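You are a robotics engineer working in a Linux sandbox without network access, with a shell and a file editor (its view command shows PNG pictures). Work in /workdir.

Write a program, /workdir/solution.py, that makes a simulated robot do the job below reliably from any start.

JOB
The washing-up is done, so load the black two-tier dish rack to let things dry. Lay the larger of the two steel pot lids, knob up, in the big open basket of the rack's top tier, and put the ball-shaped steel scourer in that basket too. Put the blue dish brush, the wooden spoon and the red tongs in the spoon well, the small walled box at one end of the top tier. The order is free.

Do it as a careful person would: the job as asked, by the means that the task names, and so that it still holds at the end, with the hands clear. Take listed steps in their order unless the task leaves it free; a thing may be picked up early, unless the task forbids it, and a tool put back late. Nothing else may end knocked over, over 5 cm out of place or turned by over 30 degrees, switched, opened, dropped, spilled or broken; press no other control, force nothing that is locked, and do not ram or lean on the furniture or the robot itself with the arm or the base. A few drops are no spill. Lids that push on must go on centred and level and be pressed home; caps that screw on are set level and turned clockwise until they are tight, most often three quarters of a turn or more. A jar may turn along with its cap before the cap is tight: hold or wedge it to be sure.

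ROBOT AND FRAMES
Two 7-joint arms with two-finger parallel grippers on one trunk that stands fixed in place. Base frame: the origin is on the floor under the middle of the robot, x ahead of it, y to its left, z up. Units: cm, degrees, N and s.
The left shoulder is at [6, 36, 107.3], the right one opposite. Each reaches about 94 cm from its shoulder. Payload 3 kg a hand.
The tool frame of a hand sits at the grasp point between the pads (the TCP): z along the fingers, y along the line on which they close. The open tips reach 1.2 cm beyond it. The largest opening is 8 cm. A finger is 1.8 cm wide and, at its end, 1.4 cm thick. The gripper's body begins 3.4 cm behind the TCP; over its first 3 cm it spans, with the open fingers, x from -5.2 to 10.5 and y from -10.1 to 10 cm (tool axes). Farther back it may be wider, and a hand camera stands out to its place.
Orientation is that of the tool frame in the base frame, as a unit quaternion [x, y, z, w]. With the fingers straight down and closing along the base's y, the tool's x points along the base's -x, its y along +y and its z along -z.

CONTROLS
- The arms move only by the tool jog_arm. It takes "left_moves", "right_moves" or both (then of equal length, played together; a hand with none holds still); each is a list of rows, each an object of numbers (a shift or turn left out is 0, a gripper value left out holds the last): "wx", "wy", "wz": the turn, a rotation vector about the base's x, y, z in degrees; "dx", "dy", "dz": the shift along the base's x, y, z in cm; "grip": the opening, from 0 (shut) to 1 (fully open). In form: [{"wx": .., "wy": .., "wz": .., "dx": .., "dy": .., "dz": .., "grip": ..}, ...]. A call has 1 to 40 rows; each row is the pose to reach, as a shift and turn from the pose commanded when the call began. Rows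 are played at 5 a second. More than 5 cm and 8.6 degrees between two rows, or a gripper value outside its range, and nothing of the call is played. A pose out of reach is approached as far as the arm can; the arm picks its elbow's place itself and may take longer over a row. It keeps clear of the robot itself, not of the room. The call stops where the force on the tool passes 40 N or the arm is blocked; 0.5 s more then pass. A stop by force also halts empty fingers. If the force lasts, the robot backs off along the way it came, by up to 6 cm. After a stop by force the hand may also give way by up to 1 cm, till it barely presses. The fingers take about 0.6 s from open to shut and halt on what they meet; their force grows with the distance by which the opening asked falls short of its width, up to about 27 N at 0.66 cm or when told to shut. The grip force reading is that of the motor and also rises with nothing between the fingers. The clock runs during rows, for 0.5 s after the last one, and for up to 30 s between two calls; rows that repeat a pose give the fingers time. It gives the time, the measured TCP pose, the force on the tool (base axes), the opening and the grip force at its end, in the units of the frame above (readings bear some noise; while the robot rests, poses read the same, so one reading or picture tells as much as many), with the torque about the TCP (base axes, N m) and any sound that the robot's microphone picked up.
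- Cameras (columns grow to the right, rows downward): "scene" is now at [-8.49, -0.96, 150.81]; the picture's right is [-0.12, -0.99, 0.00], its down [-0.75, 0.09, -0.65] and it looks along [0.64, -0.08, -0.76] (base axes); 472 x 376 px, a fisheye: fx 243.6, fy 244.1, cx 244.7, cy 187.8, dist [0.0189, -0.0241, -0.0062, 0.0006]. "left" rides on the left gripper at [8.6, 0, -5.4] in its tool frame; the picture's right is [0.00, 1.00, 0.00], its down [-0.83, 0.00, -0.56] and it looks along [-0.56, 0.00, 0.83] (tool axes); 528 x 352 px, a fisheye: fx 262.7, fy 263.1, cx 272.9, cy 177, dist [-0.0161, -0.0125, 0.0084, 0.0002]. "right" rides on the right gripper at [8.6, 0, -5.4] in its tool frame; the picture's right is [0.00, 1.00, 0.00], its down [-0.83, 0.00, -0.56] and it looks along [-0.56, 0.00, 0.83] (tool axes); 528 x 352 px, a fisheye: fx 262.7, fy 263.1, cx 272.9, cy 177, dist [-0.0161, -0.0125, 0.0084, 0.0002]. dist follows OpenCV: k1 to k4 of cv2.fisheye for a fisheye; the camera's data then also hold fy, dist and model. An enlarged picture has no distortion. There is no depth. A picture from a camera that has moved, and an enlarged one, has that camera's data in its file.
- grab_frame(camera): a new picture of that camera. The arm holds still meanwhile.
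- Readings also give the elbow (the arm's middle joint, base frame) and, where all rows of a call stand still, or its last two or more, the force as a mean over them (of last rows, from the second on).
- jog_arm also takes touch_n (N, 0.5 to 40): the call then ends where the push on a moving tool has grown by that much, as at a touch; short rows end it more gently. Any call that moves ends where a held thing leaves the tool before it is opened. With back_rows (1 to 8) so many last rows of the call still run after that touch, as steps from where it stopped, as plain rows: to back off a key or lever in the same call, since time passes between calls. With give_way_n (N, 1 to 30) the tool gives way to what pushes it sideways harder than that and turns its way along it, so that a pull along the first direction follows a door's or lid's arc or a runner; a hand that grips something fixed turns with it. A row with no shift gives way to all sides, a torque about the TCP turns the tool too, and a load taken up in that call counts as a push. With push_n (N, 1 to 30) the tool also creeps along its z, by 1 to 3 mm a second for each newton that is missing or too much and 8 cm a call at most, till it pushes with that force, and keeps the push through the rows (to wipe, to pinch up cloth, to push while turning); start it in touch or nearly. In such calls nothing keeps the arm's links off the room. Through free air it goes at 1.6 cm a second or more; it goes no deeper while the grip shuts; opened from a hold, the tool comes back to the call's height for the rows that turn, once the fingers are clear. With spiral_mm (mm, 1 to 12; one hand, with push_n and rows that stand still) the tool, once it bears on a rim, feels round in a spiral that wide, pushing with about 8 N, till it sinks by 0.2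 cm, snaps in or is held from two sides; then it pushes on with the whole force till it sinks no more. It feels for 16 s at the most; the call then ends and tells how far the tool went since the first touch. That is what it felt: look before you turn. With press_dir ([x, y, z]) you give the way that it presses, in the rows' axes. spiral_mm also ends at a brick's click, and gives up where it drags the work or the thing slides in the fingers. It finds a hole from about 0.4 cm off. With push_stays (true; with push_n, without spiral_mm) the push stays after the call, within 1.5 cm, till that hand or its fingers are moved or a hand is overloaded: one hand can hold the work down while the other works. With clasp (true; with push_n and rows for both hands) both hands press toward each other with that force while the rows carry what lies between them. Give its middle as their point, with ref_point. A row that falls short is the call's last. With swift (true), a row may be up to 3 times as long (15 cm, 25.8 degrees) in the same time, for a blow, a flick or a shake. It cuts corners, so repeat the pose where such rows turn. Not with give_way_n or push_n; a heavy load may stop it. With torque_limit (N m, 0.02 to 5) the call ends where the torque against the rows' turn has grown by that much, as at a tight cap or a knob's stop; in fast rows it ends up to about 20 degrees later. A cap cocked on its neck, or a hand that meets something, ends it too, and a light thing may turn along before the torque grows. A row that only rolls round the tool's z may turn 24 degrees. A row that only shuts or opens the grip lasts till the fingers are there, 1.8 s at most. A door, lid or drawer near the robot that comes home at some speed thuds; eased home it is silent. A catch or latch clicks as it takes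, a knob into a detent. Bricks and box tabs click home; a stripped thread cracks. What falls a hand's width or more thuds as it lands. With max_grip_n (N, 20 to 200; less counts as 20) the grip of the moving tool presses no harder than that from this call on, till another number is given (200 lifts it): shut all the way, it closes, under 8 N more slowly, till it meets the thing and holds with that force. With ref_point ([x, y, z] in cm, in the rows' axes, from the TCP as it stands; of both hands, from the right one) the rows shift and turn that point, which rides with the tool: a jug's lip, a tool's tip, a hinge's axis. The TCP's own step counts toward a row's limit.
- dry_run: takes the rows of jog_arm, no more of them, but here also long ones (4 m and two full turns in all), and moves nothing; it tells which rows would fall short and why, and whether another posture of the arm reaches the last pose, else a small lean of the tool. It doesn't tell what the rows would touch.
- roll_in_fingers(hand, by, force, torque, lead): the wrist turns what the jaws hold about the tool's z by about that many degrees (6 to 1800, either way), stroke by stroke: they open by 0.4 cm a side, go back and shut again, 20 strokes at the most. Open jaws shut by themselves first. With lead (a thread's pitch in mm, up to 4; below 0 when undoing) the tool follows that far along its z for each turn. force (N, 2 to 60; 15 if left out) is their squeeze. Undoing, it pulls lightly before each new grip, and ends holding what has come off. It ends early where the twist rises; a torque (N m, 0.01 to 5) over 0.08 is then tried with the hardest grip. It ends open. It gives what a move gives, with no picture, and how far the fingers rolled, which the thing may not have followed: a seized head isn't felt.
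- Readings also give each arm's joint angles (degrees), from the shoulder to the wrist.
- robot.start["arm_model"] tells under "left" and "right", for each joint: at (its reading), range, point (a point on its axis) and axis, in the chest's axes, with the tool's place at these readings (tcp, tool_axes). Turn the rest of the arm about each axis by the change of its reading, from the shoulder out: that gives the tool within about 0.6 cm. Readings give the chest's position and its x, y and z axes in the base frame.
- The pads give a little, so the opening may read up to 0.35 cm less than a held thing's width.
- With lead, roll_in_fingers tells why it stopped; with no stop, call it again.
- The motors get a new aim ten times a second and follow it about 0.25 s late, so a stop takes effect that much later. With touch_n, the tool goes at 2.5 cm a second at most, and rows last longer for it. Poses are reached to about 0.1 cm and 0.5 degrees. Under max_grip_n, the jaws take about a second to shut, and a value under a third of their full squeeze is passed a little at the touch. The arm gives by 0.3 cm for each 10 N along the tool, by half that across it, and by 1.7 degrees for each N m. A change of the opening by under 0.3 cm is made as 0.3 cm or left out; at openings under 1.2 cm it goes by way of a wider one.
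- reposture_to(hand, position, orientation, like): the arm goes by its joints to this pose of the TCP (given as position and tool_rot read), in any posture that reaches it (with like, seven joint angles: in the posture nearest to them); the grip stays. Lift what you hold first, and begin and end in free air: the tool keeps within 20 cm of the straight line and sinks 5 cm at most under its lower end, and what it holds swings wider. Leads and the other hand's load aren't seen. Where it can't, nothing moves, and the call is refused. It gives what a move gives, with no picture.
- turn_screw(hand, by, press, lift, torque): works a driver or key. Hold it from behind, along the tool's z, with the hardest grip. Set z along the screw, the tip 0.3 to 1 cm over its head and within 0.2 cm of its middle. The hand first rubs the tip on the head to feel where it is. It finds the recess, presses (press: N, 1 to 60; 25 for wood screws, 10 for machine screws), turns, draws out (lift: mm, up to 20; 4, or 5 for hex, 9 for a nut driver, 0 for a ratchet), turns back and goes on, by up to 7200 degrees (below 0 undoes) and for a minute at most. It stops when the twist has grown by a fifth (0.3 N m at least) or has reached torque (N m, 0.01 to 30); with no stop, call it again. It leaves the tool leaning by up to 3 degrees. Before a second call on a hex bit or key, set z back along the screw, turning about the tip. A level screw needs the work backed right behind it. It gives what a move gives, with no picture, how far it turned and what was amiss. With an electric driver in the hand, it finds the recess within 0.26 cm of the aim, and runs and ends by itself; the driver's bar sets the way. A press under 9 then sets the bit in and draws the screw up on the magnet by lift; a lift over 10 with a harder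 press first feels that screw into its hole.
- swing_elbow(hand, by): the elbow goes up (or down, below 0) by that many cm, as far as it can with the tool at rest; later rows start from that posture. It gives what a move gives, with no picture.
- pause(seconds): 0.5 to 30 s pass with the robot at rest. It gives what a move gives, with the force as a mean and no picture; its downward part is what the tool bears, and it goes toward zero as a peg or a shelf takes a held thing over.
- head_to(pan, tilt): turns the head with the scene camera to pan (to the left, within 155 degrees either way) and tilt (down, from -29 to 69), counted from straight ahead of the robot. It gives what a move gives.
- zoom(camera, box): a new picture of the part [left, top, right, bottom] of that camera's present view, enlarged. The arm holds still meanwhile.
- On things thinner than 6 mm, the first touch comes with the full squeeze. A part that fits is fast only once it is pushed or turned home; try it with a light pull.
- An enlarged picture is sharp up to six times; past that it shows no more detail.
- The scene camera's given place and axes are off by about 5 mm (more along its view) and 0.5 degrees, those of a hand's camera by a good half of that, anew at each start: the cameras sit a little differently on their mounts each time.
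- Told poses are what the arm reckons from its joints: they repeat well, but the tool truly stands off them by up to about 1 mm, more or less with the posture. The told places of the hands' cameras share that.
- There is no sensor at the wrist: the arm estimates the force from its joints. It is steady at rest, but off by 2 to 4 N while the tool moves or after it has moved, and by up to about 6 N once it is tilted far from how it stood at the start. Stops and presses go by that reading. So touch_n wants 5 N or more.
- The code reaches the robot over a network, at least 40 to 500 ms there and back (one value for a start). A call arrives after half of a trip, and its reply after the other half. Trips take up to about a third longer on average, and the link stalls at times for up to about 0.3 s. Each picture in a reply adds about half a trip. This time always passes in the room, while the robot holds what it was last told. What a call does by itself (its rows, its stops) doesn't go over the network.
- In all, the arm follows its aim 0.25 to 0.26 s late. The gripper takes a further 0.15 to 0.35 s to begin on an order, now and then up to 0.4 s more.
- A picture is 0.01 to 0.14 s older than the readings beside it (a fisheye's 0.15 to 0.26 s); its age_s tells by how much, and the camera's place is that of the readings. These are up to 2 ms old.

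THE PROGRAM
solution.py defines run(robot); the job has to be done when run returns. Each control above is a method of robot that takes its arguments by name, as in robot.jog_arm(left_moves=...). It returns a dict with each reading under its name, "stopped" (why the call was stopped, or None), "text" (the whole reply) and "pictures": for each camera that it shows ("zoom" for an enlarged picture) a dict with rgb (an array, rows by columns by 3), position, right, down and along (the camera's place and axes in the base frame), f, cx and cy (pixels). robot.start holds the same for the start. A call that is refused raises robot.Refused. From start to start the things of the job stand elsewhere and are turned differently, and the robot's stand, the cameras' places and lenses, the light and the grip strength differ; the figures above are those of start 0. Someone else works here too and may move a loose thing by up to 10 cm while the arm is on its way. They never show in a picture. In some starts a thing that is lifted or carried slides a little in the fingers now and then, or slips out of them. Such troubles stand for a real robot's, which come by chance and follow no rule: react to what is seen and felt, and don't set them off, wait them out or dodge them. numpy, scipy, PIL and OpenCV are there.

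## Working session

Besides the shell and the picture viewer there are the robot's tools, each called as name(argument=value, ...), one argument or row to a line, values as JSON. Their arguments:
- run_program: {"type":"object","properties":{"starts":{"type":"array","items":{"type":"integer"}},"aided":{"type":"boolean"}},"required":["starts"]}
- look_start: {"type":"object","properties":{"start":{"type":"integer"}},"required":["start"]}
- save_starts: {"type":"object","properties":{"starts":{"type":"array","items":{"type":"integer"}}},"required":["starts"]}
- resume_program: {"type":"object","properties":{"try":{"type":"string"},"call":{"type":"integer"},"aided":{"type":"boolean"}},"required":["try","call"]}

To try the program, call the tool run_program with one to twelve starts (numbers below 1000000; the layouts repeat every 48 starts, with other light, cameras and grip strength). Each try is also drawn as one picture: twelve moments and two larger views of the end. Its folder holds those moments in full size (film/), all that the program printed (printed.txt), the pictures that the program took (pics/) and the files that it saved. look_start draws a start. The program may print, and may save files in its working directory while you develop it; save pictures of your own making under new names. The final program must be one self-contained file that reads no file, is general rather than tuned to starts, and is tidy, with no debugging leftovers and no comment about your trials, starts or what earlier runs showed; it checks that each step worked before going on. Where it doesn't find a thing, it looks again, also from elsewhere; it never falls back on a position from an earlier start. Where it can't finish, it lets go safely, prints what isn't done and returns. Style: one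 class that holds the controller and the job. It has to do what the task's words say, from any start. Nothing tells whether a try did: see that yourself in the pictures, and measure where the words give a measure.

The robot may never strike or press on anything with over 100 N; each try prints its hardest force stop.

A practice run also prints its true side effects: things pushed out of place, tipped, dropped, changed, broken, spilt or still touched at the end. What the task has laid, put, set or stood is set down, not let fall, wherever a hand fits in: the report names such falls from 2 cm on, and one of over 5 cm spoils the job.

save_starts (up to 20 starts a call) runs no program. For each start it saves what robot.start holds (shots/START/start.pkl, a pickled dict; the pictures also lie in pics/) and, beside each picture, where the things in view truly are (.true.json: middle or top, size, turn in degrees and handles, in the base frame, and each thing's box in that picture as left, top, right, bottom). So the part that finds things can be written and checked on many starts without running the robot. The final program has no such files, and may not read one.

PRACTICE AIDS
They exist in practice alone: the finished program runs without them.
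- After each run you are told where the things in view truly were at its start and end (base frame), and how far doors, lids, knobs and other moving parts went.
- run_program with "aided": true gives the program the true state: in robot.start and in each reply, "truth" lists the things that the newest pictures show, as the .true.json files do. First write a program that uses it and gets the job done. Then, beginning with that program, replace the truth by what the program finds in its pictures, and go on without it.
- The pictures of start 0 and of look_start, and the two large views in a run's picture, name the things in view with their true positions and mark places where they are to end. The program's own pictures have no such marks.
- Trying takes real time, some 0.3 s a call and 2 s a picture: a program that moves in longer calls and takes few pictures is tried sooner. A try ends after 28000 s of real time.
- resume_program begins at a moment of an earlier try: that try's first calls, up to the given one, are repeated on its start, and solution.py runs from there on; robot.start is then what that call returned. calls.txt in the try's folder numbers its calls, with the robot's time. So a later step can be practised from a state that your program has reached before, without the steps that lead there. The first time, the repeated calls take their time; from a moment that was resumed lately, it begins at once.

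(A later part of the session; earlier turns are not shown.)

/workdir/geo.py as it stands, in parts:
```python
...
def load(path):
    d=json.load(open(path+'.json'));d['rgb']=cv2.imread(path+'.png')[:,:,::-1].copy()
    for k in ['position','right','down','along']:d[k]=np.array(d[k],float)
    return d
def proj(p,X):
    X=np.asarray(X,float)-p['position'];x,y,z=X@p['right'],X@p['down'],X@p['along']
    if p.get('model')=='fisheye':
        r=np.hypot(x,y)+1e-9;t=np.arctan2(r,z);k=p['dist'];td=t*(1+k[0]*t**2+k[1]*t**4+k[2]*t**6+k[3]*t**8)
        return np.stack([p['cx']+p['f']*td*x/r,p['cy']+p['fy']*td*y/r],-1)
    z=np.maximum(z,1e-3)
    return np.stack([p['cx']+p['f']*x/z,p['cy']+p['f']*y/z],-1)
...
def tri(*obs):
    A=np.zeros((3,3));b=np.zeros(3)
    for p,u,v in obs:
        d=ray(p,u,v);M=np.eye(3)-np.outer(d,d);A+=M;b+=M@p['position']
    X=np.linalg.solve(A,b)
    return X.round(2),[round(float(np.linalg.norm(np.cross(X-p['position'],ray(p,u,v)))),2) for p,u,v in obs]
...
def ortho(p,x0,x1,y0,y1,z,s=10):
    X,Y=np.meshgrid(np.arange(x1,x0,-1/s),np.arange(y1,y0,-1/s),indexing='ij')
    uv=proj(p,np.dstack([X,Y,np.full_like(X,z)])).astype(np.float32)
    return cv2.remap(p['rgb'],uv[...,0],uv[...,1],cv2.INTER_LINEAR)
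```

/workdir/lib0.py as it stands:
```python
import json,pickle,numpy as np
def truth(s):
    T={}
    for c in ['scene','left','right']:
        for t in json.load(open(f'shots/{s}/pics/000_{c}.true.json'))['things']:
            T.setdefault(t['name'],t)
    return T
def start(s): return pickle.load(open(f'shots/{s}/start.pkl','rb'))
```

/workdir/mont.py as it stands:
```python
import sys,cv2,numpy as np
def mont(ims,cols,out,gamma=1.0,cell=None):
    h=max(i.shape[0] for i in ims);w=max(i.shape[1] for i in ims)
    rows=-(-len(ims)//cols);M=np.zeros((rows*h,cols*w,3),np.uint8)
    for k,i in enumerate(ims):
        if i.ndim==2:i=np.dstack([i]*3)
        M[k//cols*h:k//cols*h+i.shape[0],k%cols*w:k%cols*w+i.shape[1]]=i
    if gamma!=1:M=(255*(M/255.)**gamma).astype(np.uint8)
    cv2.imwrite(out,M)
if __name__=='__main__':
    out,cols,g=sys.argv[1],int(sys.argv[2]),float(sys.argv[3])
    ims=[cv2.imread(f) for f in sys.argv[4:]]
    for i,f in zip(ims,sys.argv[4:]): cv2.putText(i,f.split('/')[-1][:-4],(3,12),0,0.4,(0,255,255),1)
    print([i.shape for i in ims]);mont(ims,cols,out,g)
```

View /workdir/o103.png

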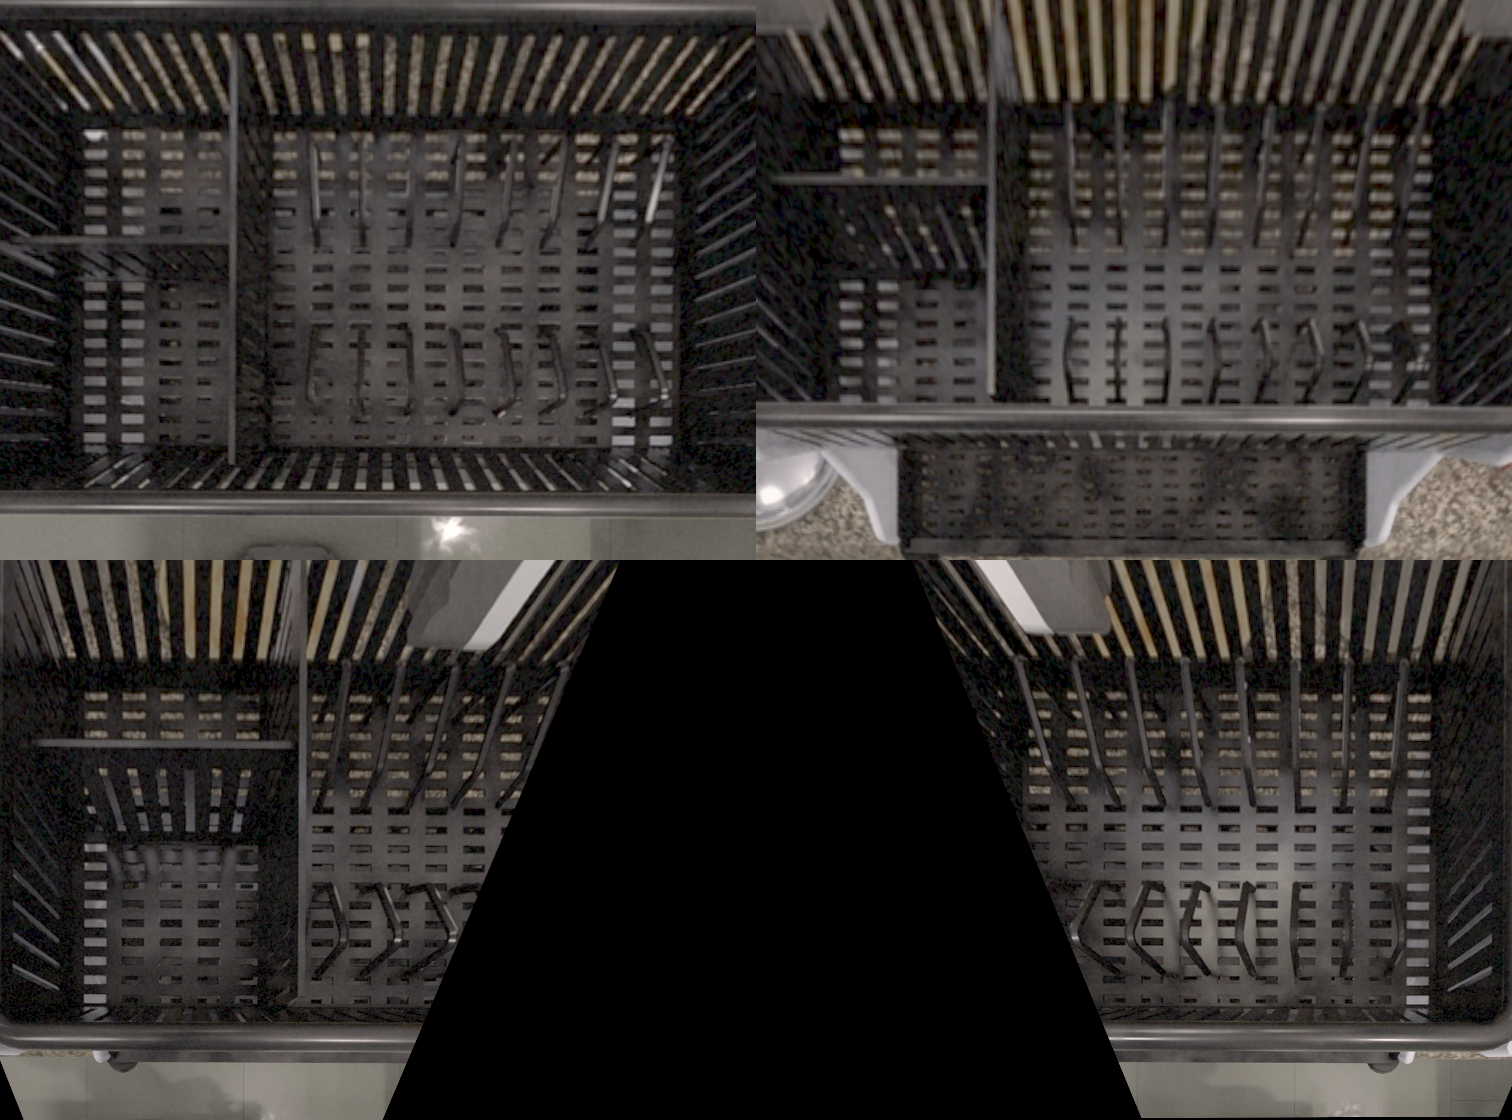

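View /workdir/o113.png

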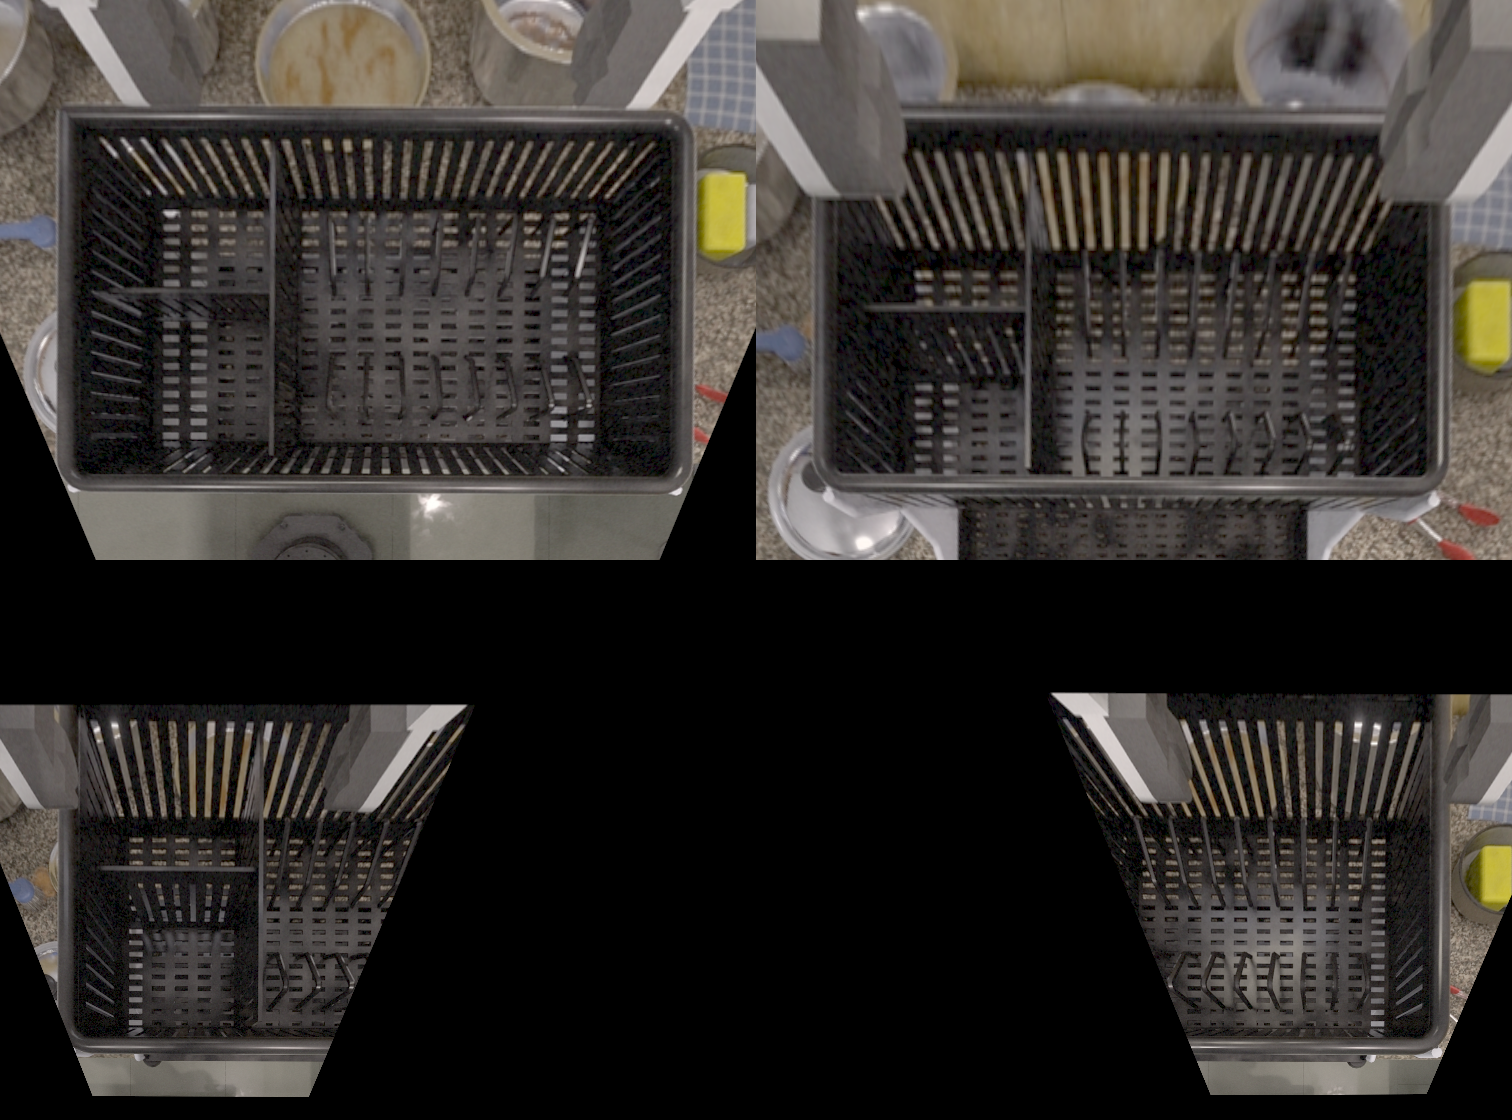

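```bash
cd /workdir; cat > kin.py <<'E'
import numpy as np
from scipy.spatial.transform import Rotation as Rot
DH=[(0,0,0),(0,0,-90),(0,31.6,90),(8.25,0,90),(-8.25,38.4,-90),(0,0,90),(8.8,0,90)]
LO=np.array([-164,-99,-164,6,-164,-33,-209.]);HI=np.array([164,99,164,174,164,179,119.])
def panda(h,r):
    s=-1 if h=='left' else 1
    return np.radians([s*r[0],r[1],s*r[2],-r[3],s*r[4],180-r[5],s*r[6]])
def frames(h,r):
    q=panda(h,r);T=np.eye(4);T[:3,3]=[6,36 if h=='left' else -36,107.3];F=[]
    for (a,d,al),t in zip(DH,q):
        ca,sa=np.cos(np.radians(al)),np.sin(np.radians(al));c,s=np.cos(t),np.sin(t)
        T=T@np.array([[c,-s,0,a],[s*ca,c*ca,-sa,-d*sa],[s*sa,c*sa,ca,d*ca],[0,0,0,1]]);F.append(T)
    F.append(T@np.array([[-1,0,0,0],[0,-1,0,0],[0,0,1,20.7],[0,0,0,1.]]))
    return F
def ik(h,p,R,seed,iters=60,null=None):
    r=np.array(seed,float);s=-1 if h=='left' else 1;sg=np.array([s,1,s,-1,s,-1,s])
    for i in range(iters):
        F=frames(h,r);T=F[-1]
        e=np.r_[(p-T[:3,3])/30,Rot.from_matrix(R@T[:3,:3].T).as_rotvec()]
        J=np.array([np.r_[np.cross(f[:3,2],T[:3,3]-f[:3,3])/30,f[:3,2]]*g for f,g in zip(F,sg)]).T
        if np.linalg.norm(e)<1e-3:break
        e=e*min(1,0.5/np.linalg.norm(e))
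        r=np.clip(r+np.degrees(J.T@np.linalg.solve(J@J.T+0.002*np.eye(6),e)),LO,HI)
    return r,np.linalg.norm(e)*30
# capsules: frame index, a, b, radius
CAPS=[(2,(0,0,-22),(0,0,-7),6),(3,(0,0,-6),(0,0,6),6),(4,(0,0,-31),(0,0,-21),6),(4,(0,8,-20),(0,8,-4),3),(4,(0,0,0),(0,8,0),5),(5,(0,0,-7),(0,0,1),5),(5,(0,0,0),(8.8,0,0),4.5),(6,(0,0,-4),(0,0,8),4.6),
 (7,(0,-7.5,-6.5),(0,7.5,-6.5),3.2),(7,(8.6,0,-5.6),(8.6,0,-7),2.3),(7,(8.6,0,-7),(4,0,-12),1.2)]
def caps(h,r):
    F=frames(h,r)
    return [(F[i][:3,:3]@np.array(a)+F[i][:3,3],F[i][:3,:3]@np.array(b)+F[i][:3,3],rad) for i,a,b,rad in CAPS]
def clear(h,r,lo,hi):
    out=[]
    for a,b,rad in caps(h,r):
        P=a+np.linspace(0,1,8)[:,None]*(b-a)
        out.append(np.linalg.norm(np.maximum(np.maximum(lo-P,P-hi),0),axis=1).min()-rad)
    return np.array(out)
E
python3 -c "
from kin import *
from geo import *
import pickle
log=pickle.load(open('runs/005_start0/explore2.pkl','rb'))
for t,r,s in log[::3]:
  for h in ['left','right']:
    T=frames(h,s[h+'_joint angles'])[-1]
    print(h,(T[:3,3]-s[h+'_position']).round(2),(Rot.from_matrix(T[:3,:3])*Rot.from_quat(s[h+'_tool_rot']).inv()).as_rotvec(degrees=True).round(1))
from lib0 import *
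from mont import mont
ims=[]
L=[(start(k)['pictures']['scene'],start(k)) for k in (4,8,11)]+[(list(r['pictures'].values())[0],s) for t,r,s in log[-3:]]
for p,s in L:
  im=cv2.resize(p['rgb'][:,:,::-1],None,fx=1.4,fy=1.4)
  for h in ['left','right']:
    for a,b,rad in caps(h,s[h+'_joint angles'])[2:]:
      for c in (a,b):
        d=c-p['position'];d/=np.linalg.norm(d);u=np.cross(d,[0,0,1]);u/=np.linalg.norm(u);v=np.cross(d,u);t=np.linspace(0,6.3,30)[:,None]
        cv2.polylines(im,[(proj(p,c+rad*(u*np.cos(t)+v*np.sin(t)))*1.4).astype(np.int32)],True,(0,0,255))
  ims.append(im)
mont(ims,3,'a.png')
"
```

```text
left [ 0.02 -0.06  0.04] [-0. -0. -0.]
right [ 0.   -0.04  0.02] [-0. -0.  0.]
left [ 0.01 -0.04  0.04] [-0. -0. -0.]
right [-0.04  0.06 -0.03] [0.  0.1 0.1]
left [-0.03 -0.01  0.01] [-0.1 -0.   0. ]
right [-0.01 -0.05  0.  ] [ 0. -0. -0.]
left [ 0.02  0.04 -0.06] [-0.1  0.1  0. ]
right [-0.   -0.01  0.03] [ 0. -0.  0.]
left [ 0.02  0.   -0.04] [-0.1  0.1  0. ]
right [-0.01 -0.04 -0.04] [-0.  -0.  -0.1]
left [-0.01  0.    0.01] [ 0.1  0.  -0. ]
right [ 0.    0.05 -0.03] [ 0.1 -0.  -0.1]
left [-0.02  0.   -0.03] [ 0.   0.  -0.1]
right [-0.03 -0.02 -0.01] [ 0.1  0.1 -0.2]
```

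View /workdir/a.png

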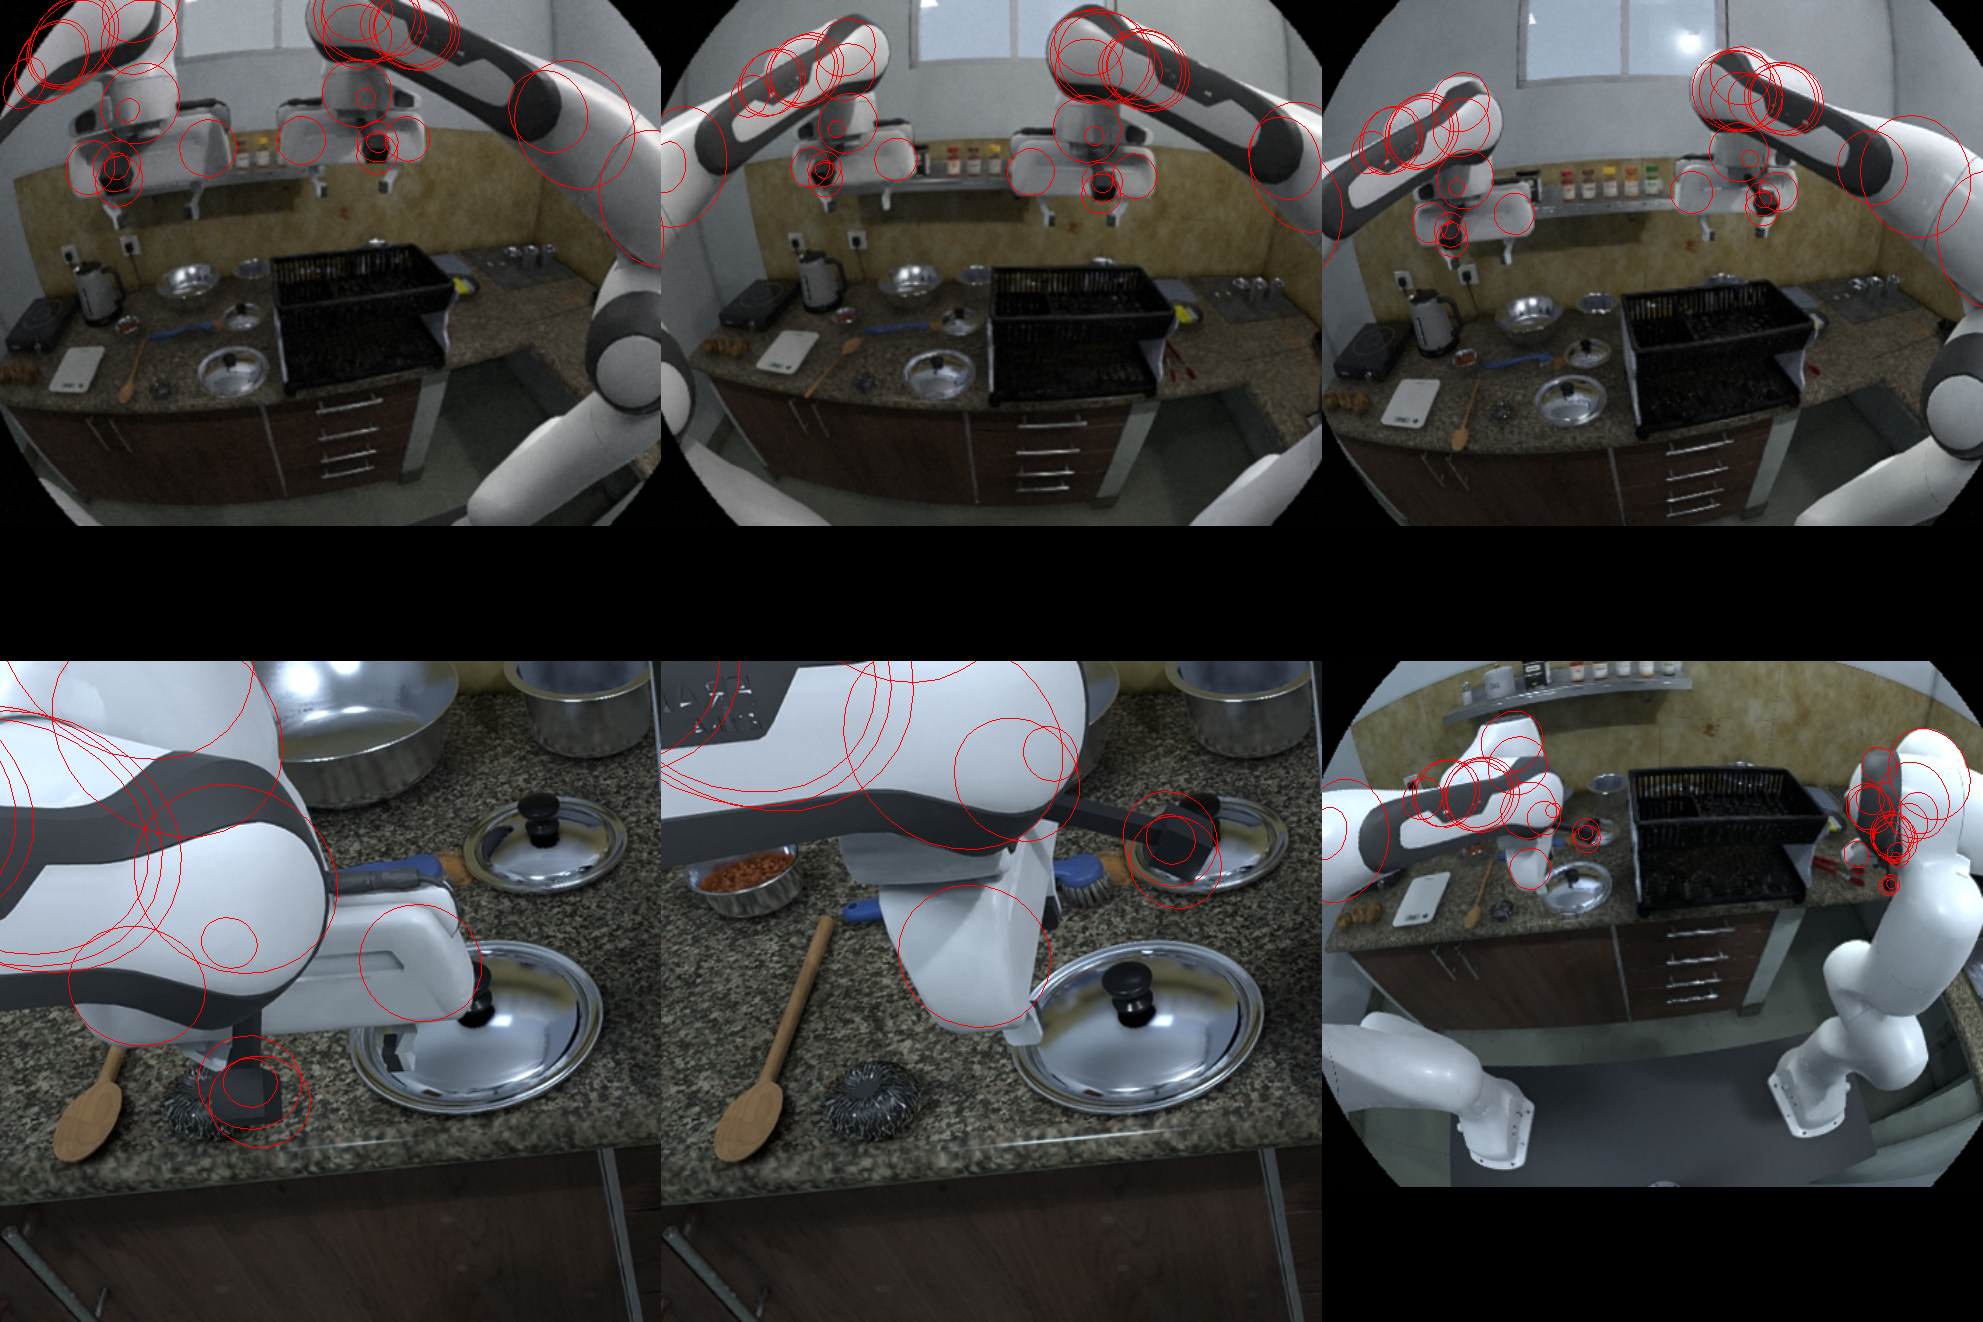

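```bash
cd /workdir; cat >> kin.py <<'E'
def caps(h,r):
    F=frames('right',r)
    C=[(F[i][:3,:3]@np.array(a)+F[i][:3,3],F[i][:3,:3]@np.array(b)+F[i][:3,3],rad) for i,a,b,rad in CAPS]
    if h=='left': C=[(a*[1,-1,1],b*[1,-1,1],rad) for a,b,rad in C]
    return C
DOWN=np.diag([-1.,1,-1])
def Rz(a):return Rot.from_euler('z',a,degrees=True).as_matrix()
def Ry(a):return Rot.from_euler('y',a,degrees=True).as_matrix()
def Rx(a):return Rot.from_euler('x',a,degrees=True).as_matrix()
E
cat > t1.py <<'E'
from kin import *
for off in [(0,0),(5,0),(5,5),(0,-5)]:
  lo=np.array([48+off[0],-48+off[1],86]);hi=np.array([77.4+off[0],-1+off[1],113.4])
  print('stand',off)
  for z in (88,91):
   for x,y in [(54,14),(54,18),(54,22),(58,12),(58,16),(58,20),(62,15.5),(64,17),(65,12)]:
    p=np.array([x+off[0],y+off[1],z]);az=np.degrees(np.arctan2(p[1]+36,p[0]-6));o=[]
    for tilt in (0,10,20,30):
      R=Rz(az)@Ry(-tilt)@DOWN
      res=[]
      for sw in (0,20,40):
        r,e=ik('right',p,R,[az+sw,50,-sw*1.4,50,0,80,0])
        res.append('%4.1f'%clear('right',r,lo,hi).min() if e<0.2 else '  - ')
      o.append(' '.join(res))
    print(x,y,z,' | '.join(o))
E
python3 t1.py
```

```text
stand (0, 0)
54 14 88  3.0  3.9  4.8 |  0.7  2.5  3.4 |  0.1  2.7  3.3 |  0.9  2.0  2.0
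54 18 88  6.8  7.6  8.3 |  4.3  5.6  6.5 |  2.7  4.9  5.7 |  2.1  5.2  5.4
54 22 88  6.9  9.6 11.8 |  8.0  9.0  9.8 |  6.0  7.6  8.6 |  4.7  7.2  7.9
58 12 88  1.3  2.3  3.1 | -1.1  0.2  1.1 | -3.1 -0.7  0.1 | -2.5  0.0  0.0
58 16 88  5.1  5.9  6.6 |  2.6  3.7  4.5 |  0.4  2.2  3.0 | -0.9  1.9  2.5
58 20 88  4.2  6.5  8.5 |  5.5  7.2  8.0 |  4.1  5.3  6.2 |  2.3  4.4  5.3
62 15.5 88  2.2  3.8  5.3 |  2.5  3.5  4.3 |  0.4  1.7  2.6 | -1.4  0.5  1.2
64 17 88  0.0  1.5  3.0 |  1.8  3.5  5.1 |  1.9  3.1  3.9 |  0.1  1.7  2.6
65 12 88  1.0  2.1  3.0 | -0.5  0.5  1.4 | -2.5 -1.0 -0.1 | -4.1 -2.2 -1.4
54 14 91  3.0  3.9  4.7 |  0.7  2.4  3.3 |  0.1  2.6  3.2 |  0.9  2.0  2.0
54 18 91  6.8  7.5  8.3 |  4.3  5.5  6.4 |  2.7  4.8  5.6 |  2.1  5.2  5.4
54 22 91  8.2 10.6 11.9 |  8.0  8.9  9.8 |  6.0  7.5  8.5 |  4.7  7.2  7.9
58 12 91  1.3  2.2  3.0 | -1.1  0.2  1.0 | -3.1 -0.8 -0.1 | -2.5  0.0  0.0
58 16 91  5.1  5.9  6.6 |  2.6  3.7  4.5 |  0.4  2.1  2.9 | -0.9  1.9  2.4
58 20 91  5.6  7.6  9.4 |  6.3  7.2  7.9 |  4.1  5.3  6.2 |  2.3  4.4  5.2
62 15.5 91  4.0  5.3  6.2 |  2.5  3.4  4.2 |  0.4  1.7  2.5 | -1.4  0.5  1.1
64 17 91  1.7  2.9  3.9 |  3.6  4.8  5.6 |  1.9  3.0  3.9 |  0.1  1.7  2.5
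65 12 91  1.7  2.4  3.2 | -0.5  0.5  1.3 | -2.5 -1.1 -0.2 | -4.1 -2.2 -1.5
stand (5, 0)
54 14 88  3.2  4.1  5.0 |  1.3  2.8  3.8 |  0.8  3.1  3.9 |  1.7  2.6  2.6
54 18 88  7.0  7.7  8.5 |  4.7  5.9  6.9 |  3.4  5.2  6.2 |  3.0  5.6  5.9
54 22 88  7.6 10.0 11.9 |  8.4  9.3 10.1 |  6.6  8.0  9.0 |  5.5  7.6  8.6
58 12 88  1.5  2.4  3.2 | -0.7  0.5  1.3 | -2.4 -0.4  0.6 | -1.8  0.4  0.4
58 16 88  5.3  6.0  6.7 |  3.0  3.9  4.7 |  1.0  2.4  3.4 | -0.1  2.2  3.1
58 20 88  4.7  6.5  8.0 |  6.4  7.5  8.1 |  4.5  5.7  6.6 |  3.0  4.8  5.8
62 15.5 88  2.2  3.6  4.8 |  2.8  3.7  4.4 |  0.8  2.0  2.8 | -0.9  0.7  1.7
64 17 88   -    -    -  |  2.3  3.9  5.3 |  2.4  3.3  4.1 |  0.7  2.0  2.9
65 12 88  0.3  1.6  2.5 | -0.2  0.7  1.4 | -2.0 -0.8  0.1 | -3.6 -2.0 -1.0
54 14 91  3.2  4.1  4.9 |  1.3  2.7  3.7 |  0.8  3.0  3.8 |  1.7  2.6  2.6
54 18 91  7.0  7.7  8.4 |  4.7  5.9  6.8 |  3.4  5.1  6.1 |  3.0  5.6  5.9
54 22 91  8.5 10.7 11.9 |  8.3  9.2 10.0 |  6.6  7.9  8.9 |  5.5  7.6  8.6
58 12 91  1.6  2.4  3.2 | -0.7  0.4  1.3 | -2.4 -0.5  0.5 | -1.8  0.4  0.4
58 16 91  5.3  6.0  6.6 |  3.0  3.9  4.7 |  1.0  2.4  3.4 | -0.1  2.2  3.1
58 20 91  5.5  7.1  8.4 |  6.7  7.4  8.1 |  4.5  5.6  6.5 |  3.0  4.7  5.8
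62 15.5 91  3.2  4.4  5.3 |  2.8  3.6  4.3 |  0.8  1.9  2.8 | -0.9  0.7  1.6
64 17 91   -    -    -  |  3.3  4.8  5.5 |  2.3  3.3  4.1 |  0.7  1.9  2.9
65 12 91  1.4  2.4  2.8 | -0.2  0.7  1.4 | -2.0 -0.9  0.0 | -3.6 -2.0 -1.1
stand (5, 5)
54 14 88  3.0  3.7  4.3 |  0.8  2.0  3.0 |  0.1  1.9  2.9 |  0.9  2.0  2.0
54 18 88  6.8  7.3  7.7 |  4.3  5.2  6.0 |  2.8  4.2  5.2 |  2.2  4.3  5.3
54 22 88   -    -    -  |  8.0  8.6  9.2 |  6.1  7.1  8.0 |  4.9  6.5  7.6
58 12 88  1.3  1.9  2.5 | -1.1 -0.2  0.6 | -3.1 -1.5 -0.5 | -2.5 -0.7 -0.0
58 16 88  4.6  5.4  5.7 |  2.6  3.3  4.0 |  0.4  1.5  2.5 | -0.9  1.0  2.1
58 20 88   -    -    -  |  5.9  6.8  7.2 |  4.1  4.9  5.6 |  2.3  3.7  4.7
62 15.5 88   -    -    -  |  2.4  3.0  3.4 |  0.3  1.2  1.9 | -1.4 -0.3  0.6
64 17 88   -    -    -  |   -    -    -  |  1.9  2.5  3.1 |  0.1  1.1  1.8
65 12 88   -    -    -  | -0.6 -0.0  0.5 | -2.6 -1.6 -0.9 | -4.2 -3.0 -2.1
54 14 91  3.0  3.6  4.3 |  0.8  1.9  2.9 |  0.1  1.9  2.9 |  0.9  2.0  2.0
54 18 91  6.8  7.3  7.7 |  4.3  5.2  6.0 |  2.8  4.1  5.2 |  2.2  4.3  5.3
54 22 91   -    -    -  |  8.0  8.6  9.2 |  6.0  7.1  8.0 |  4.9  6.4  7.5
58 12 91  1.3  1.9  2.5 | -1.1 -0.2  0.5 | -3.1 -1.6 -0.5 | -2.5 -0.7 -0.0
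58 16 91  5.0  5.4  5.5 |  2.6  3.3  3.9 |  0.4  1.5  2.4 | -0.9  0.9  2.0
58 20 91   -    -    -  |  6.4  6.8  7.2 |  4.1  4.9  5.6 |  2.3  3.7  4.7
62 15.5 91   -    -    -  |  2.4  3.0  3.4 |  0.3  1.2  1.9 | -1.4 -0.3  0.6
64 17 91   -    -    -  |   -    -    -  |  1.9  2.5  3.1 |  0.1  1.1  1.8
65 12 91   -    -    -  | -0.6 -0.0  0.4 | -2.6 -1.7 -0.9 | -4.2 -3.0 -2.1
stand (0, -5)
54 14 88  3.3  4.5  5.3 |  1.3  3.4  4.2 |  0.9  3.9  4.2 |  1.7  2.6  2.6
54 18 88  7.0  8.0  8.9 |  4.7  6.4  7.3 |  3.4  6.0  6.6 |  3.0  5.9  5.9
54 22 88  8.3 11.3 12.4 |  8.3  9.6 10.5 |  6.5  8.7  9.4 |  5.5  8.6  8.8
58 12 88  1.6  2.8  3.7 | -0.6  1.0  1.8 | -2.3  0.5  1.0 | -1.7  0.5  0.5
58 16 88  5.4  6.4  7.2 |  3.0  4.4  5.2 |  1.0  3.3  3.9 | -0.0  3.4  3.3
58 20 88  5.7  8.3 10.5 |  6.5  7.8  8.7 |  4.5  6.3  7.1 |  3.0  5.7  6.2
62 15.5 88  3.5  5.3  6.9 |  2.9  4.1  5.0 |  0.9  2.7  3.4 | -0.8  1.7  2.1
64 17 88  1.8  3.7  5.5 |  2.9  4.8  6.4 |  2.4  3.9  4.8 |  0.8  2.8  3.5
65 12 88  2.0  3.0  3.7 | -0.0  1.2  2.2 | -1.9 -0.0  0.7 | -3.4 -1.0 -0.5
54 14 91  3.2  4.4  5.3 |  1.3  3.2  4.0 |  0.9  3.7  4.0 |  1.7  2.6  2.6
54 18 91  7.0  8.0  8.8 |  4.7  6.3  7.1 |  3.4  5.9  6.4 |  3.0  5.9  5.9
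54 22 91  9.8 11.6 12.4 |  8.3  9.6 10.5 |  6.5  8.6  9.3 |  5.5  8.6  8.8
58 12 91  1.6  2.7  3.6 | -0.6  0.9  1.7 | -2.3  0.4  0.8 | -1.7  0.5  0.5
58 16 91  5.4  6.3  7.2 |  3.0  4.3  5.1 |  1.0  3.2  3.8 | -0.0  3.4  3.3
58 20 91  7.3  9.6 10.7 |  6.7  7.8  8.6 |  4.5  6.2  7.0 |  3.0  5.7  6.1
62 15.5 91  5.1  6.0  6.8 |  2.9  4.1  4.9 |  0.9  2.6  3.3 | -0.8  1.7  2.1
64 17 91  3.7  5.2  6.7 |  4.4  5.5  6.3 |  2.4  3.9  4.7 |  0.8  2.8  3.4
65 12 91  2.0  3.0  3.7 | -0.0  1.2  2.1 | -1.9 -0.1  0.6 | -3.4 -0.9 -0.6
```

```bash
cd /workdir; cat > t2.py <<'E'
from geo import *
from mont import mont
P={k:load('runs/005_start0/pics/%03d_zoom'%k) for k in [3,4,5,8,10,13,15,17,22,26,31,33,36,38,41,43,46,48]}
Q={k:load('runs/004_start0/pics/%03d_zoom'%k) for k in [1,13,15,16,17]}
print('hinge',tri((P[31],908-528,291),(P[33],1445-1056,429),(Q[13],451,414),(P[26],194,160)))
print('tip1',tri((P[31],628-528,62),(P[33],1161-1056,294),(Q[13],102,129)))
print('tip2',tri((P[31],605-528,163),(P[33],1141-1056,352),(Q[13],51,233)))
print('band1 a',tri((P[31],712-528,124),(P[33],1250-1056,330),(Q[13],187,191)))
print('band1 b',tri((P[31],768-528,168),(P[33],1307-1056,354),(Q[13],250,241)))
print('panel top corner',tri((P[13],1078-1056,645-528),(P[26],396,282),(P[8],9,624-528)))
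print('panel low corner',tri((P[13],1208-1056,630-528),(P[26],338,196),(P[4],664-528,181)))
print('panel low corner L',tri((P[10],926-528,638-528),(P[22],1276-1056,1205-1056),(P[4],915-528,181)))
print('panel top corner L',tri((P[8],522,626-528),(P[22],1244-1056,1248-1056)))
print('brush hole',tri((P[36],431,868-528),(P[38],932-528,905-528),(Q[16],398,874-528)))
print('brush head',tri((P[36],133,888-528),(P[38],688-528,928-528),(P[48],1355-1056,1204-1056)))
print('knob',tri((Q[17],795-528,864-528),(P[48],1389-1056,1279-1056)))
print('small knob',tri((P[46],913-528,1157-1056),(P[38],592-528,968-528)))
def grid(p,x0,x1,y0,y1,z,s):
    im=ortho(p,x0,x1,y0,y1,z,s)[:,:,::-1].copy()
    for x in range(x0,x1):
        if x%5==0: cv2.line(im,(0,(x1-x)*s),(8,(x1-x)*s),(0,255,0));cv2.putText(im,str(x),(10,(x1-x)*s+4),0,.4,(0,255,0))
    for y in range(y0,y1):
        if y%5==0: cv2.line(im,((y1-y)*s,0),((y1-y)*s,8),(0,255,0));cv2.putText(im,str(y),((y1-y)*s-8,20),0,.4,(0,255,0))
    return im
mont([grid(Q[13],48,78,-76,-44,87.5,20),grid(P[36],68,92,14,46,88,20),grid(Q[15],46,72,26,52,87,20),grid(Q[17],48,76,2,30,86.6,20),cv2.resize(P[48]['rgb'][180:330,230:440,::-1],None,fx=3,fy=3,interpolation=2),cv2.resize(P[41]['rgb'][330:480,110:320,::-1],None,fx=3,fy=3,interpolation=2)],3,'a.png',0.8)
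E
python3 t2.py; python3 -c "
from lib0 import *
for s in range(48):
    T=truth(s)
    if 'tongs' not in T: continue
    w=np.array(T['dish rack spoon well']['top'][:2])-[59,-9.8]
    print(s,(np.array(T['tongs']['handles'][0][:2])-w).round(1),T['tongs']['yaw'],end=' ; ')
"
```

```text
hinge (array([ 69.08, -51.08,  89.1 ]), [0.02, 0.13, 0.19, 0.26])
tip1 (array([ 52.73, -71.51,  87.66]), [0.02, 0.05, 0.04])
tip2 (array([ 58.4 , -75.02,  87.71]), [0.02, 0.06, 0.08])
band1 a (array([ 55.99, -67.  ,  87.72]), [0.06, 0.04, 0.08])
band1 b (array([ 58.82, -63.45,  87.66]), [0.08, 0.05, 0.08])
panel top corner (array([ 49.79, -47.06, 111.97]), [0.11, 0.07, 0.1])
panel low corner (array([ 49.33, -47.2 ,  93.1 ]), [0.06, 0.06, 0.1])
panel low corner L (array([49.52, -2.36, 93.66]), [0.21, 0.29, 0.17])
panel top corner L (array([ 50.  ,  -2.31, 112.13]), [0.12, 0.12])
brush hole (array([80.76, 42.8 , 87.26]), [0.07, 0.21, 0.2])
brush head (array([80.89, 21.6 , 89.61]), [0.06, 0.23, 0.23])
knob (array([62.53, 15.82, 91.88]), [0.17, 0.17])
small knob (array([88.19, 10.24, 91.07]), [0.34, 0.34])
0 [ 64.2 -59. ] -122.0 ; 1 [ 69.6 -51.9] -170.0 ; 2 [ 73.  -58.1] -176.0 ; 3 [ 60.2 -57.3] -13.0 ; 5 [ 68.8 -57. ] 180.0 ; 6 [ 73.9 -55.5] -176.0 ; 7 [ 70.5 -60.1] 3.0 ; 8 [ 68.9 -58.6] 180.0 ; 9 [ 68.8 -57. ] 180.0 ; 11 [ 72.7 -53.3] -167.0 ; 12 [ 68.8 -57. ] 180.0 ; 13 [ 64.6 -56.6] -15.0 ; 14 [ 68.6 -58.5] 16.0 ; 15 [ 69.9 -60.2] 2.0 ; 16 [ 70.1 -55.8] -178.0 ; 17 [ 68.8 -57. ] 180.0 ; 18 [ 58.3 -60.4] -59.0 ; 19 [ 67.5 -54.9] 173.0 ; 20 [ 72.1 -57.5] -178.0 ; 21 [ 61.1 -58.6] -146.0 ; 22 [ 64.8 -59. ] 9.0 ; 23 [ 66.2 -51.7] -177.0 ; 24 [ 71.7 -51.3] -175.0 ; 25 [ 69.1 -55.2] -170.0 ; 26 [ 66.2 -57.3] 0.0 ; 27 [ 67.5 -53.8] -168.0 ; 28 [ 64.7 -58.8] -179.0 ; 29 [ 68.7 -57. ] 180.0 ; 30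 [ 72.6 -56.9] 10.0 ; 31 [ 68.7 -57. ] 180.0 ; 32 [ 68.7 -57. ] 180.0 ; 33 [ 72.  -54.9] 175.0 ; 34 [ 63.6 -58.6] -126.0 ; 35 [ 63.7 -60.4] -65.0 ; 36 [ 62.2 -55.7] 8.0 ; 37 [ 59.9 -64.8] 39.0 ; 38 [ 59.8 -59.1] 6.0 ; 39 [ 61.4 -60. ] -52.0 ; 40 [ 68.7 -57. ] 180.0 ; 41 [ 62.3 -58.6] -135.0 ; 42 [ 66.1 -59.4] -2.0 ; 43 [ 63.  -59.7] -167.0 ; 44 [ 57.8 -56.4] 7.0 ; 45 [ 62.9 -62.5] 134.0 ; 46 [ 71.5 -58. ] 178.0 ; 47 [ 57.5 -60.5] -57.0 ; 
```

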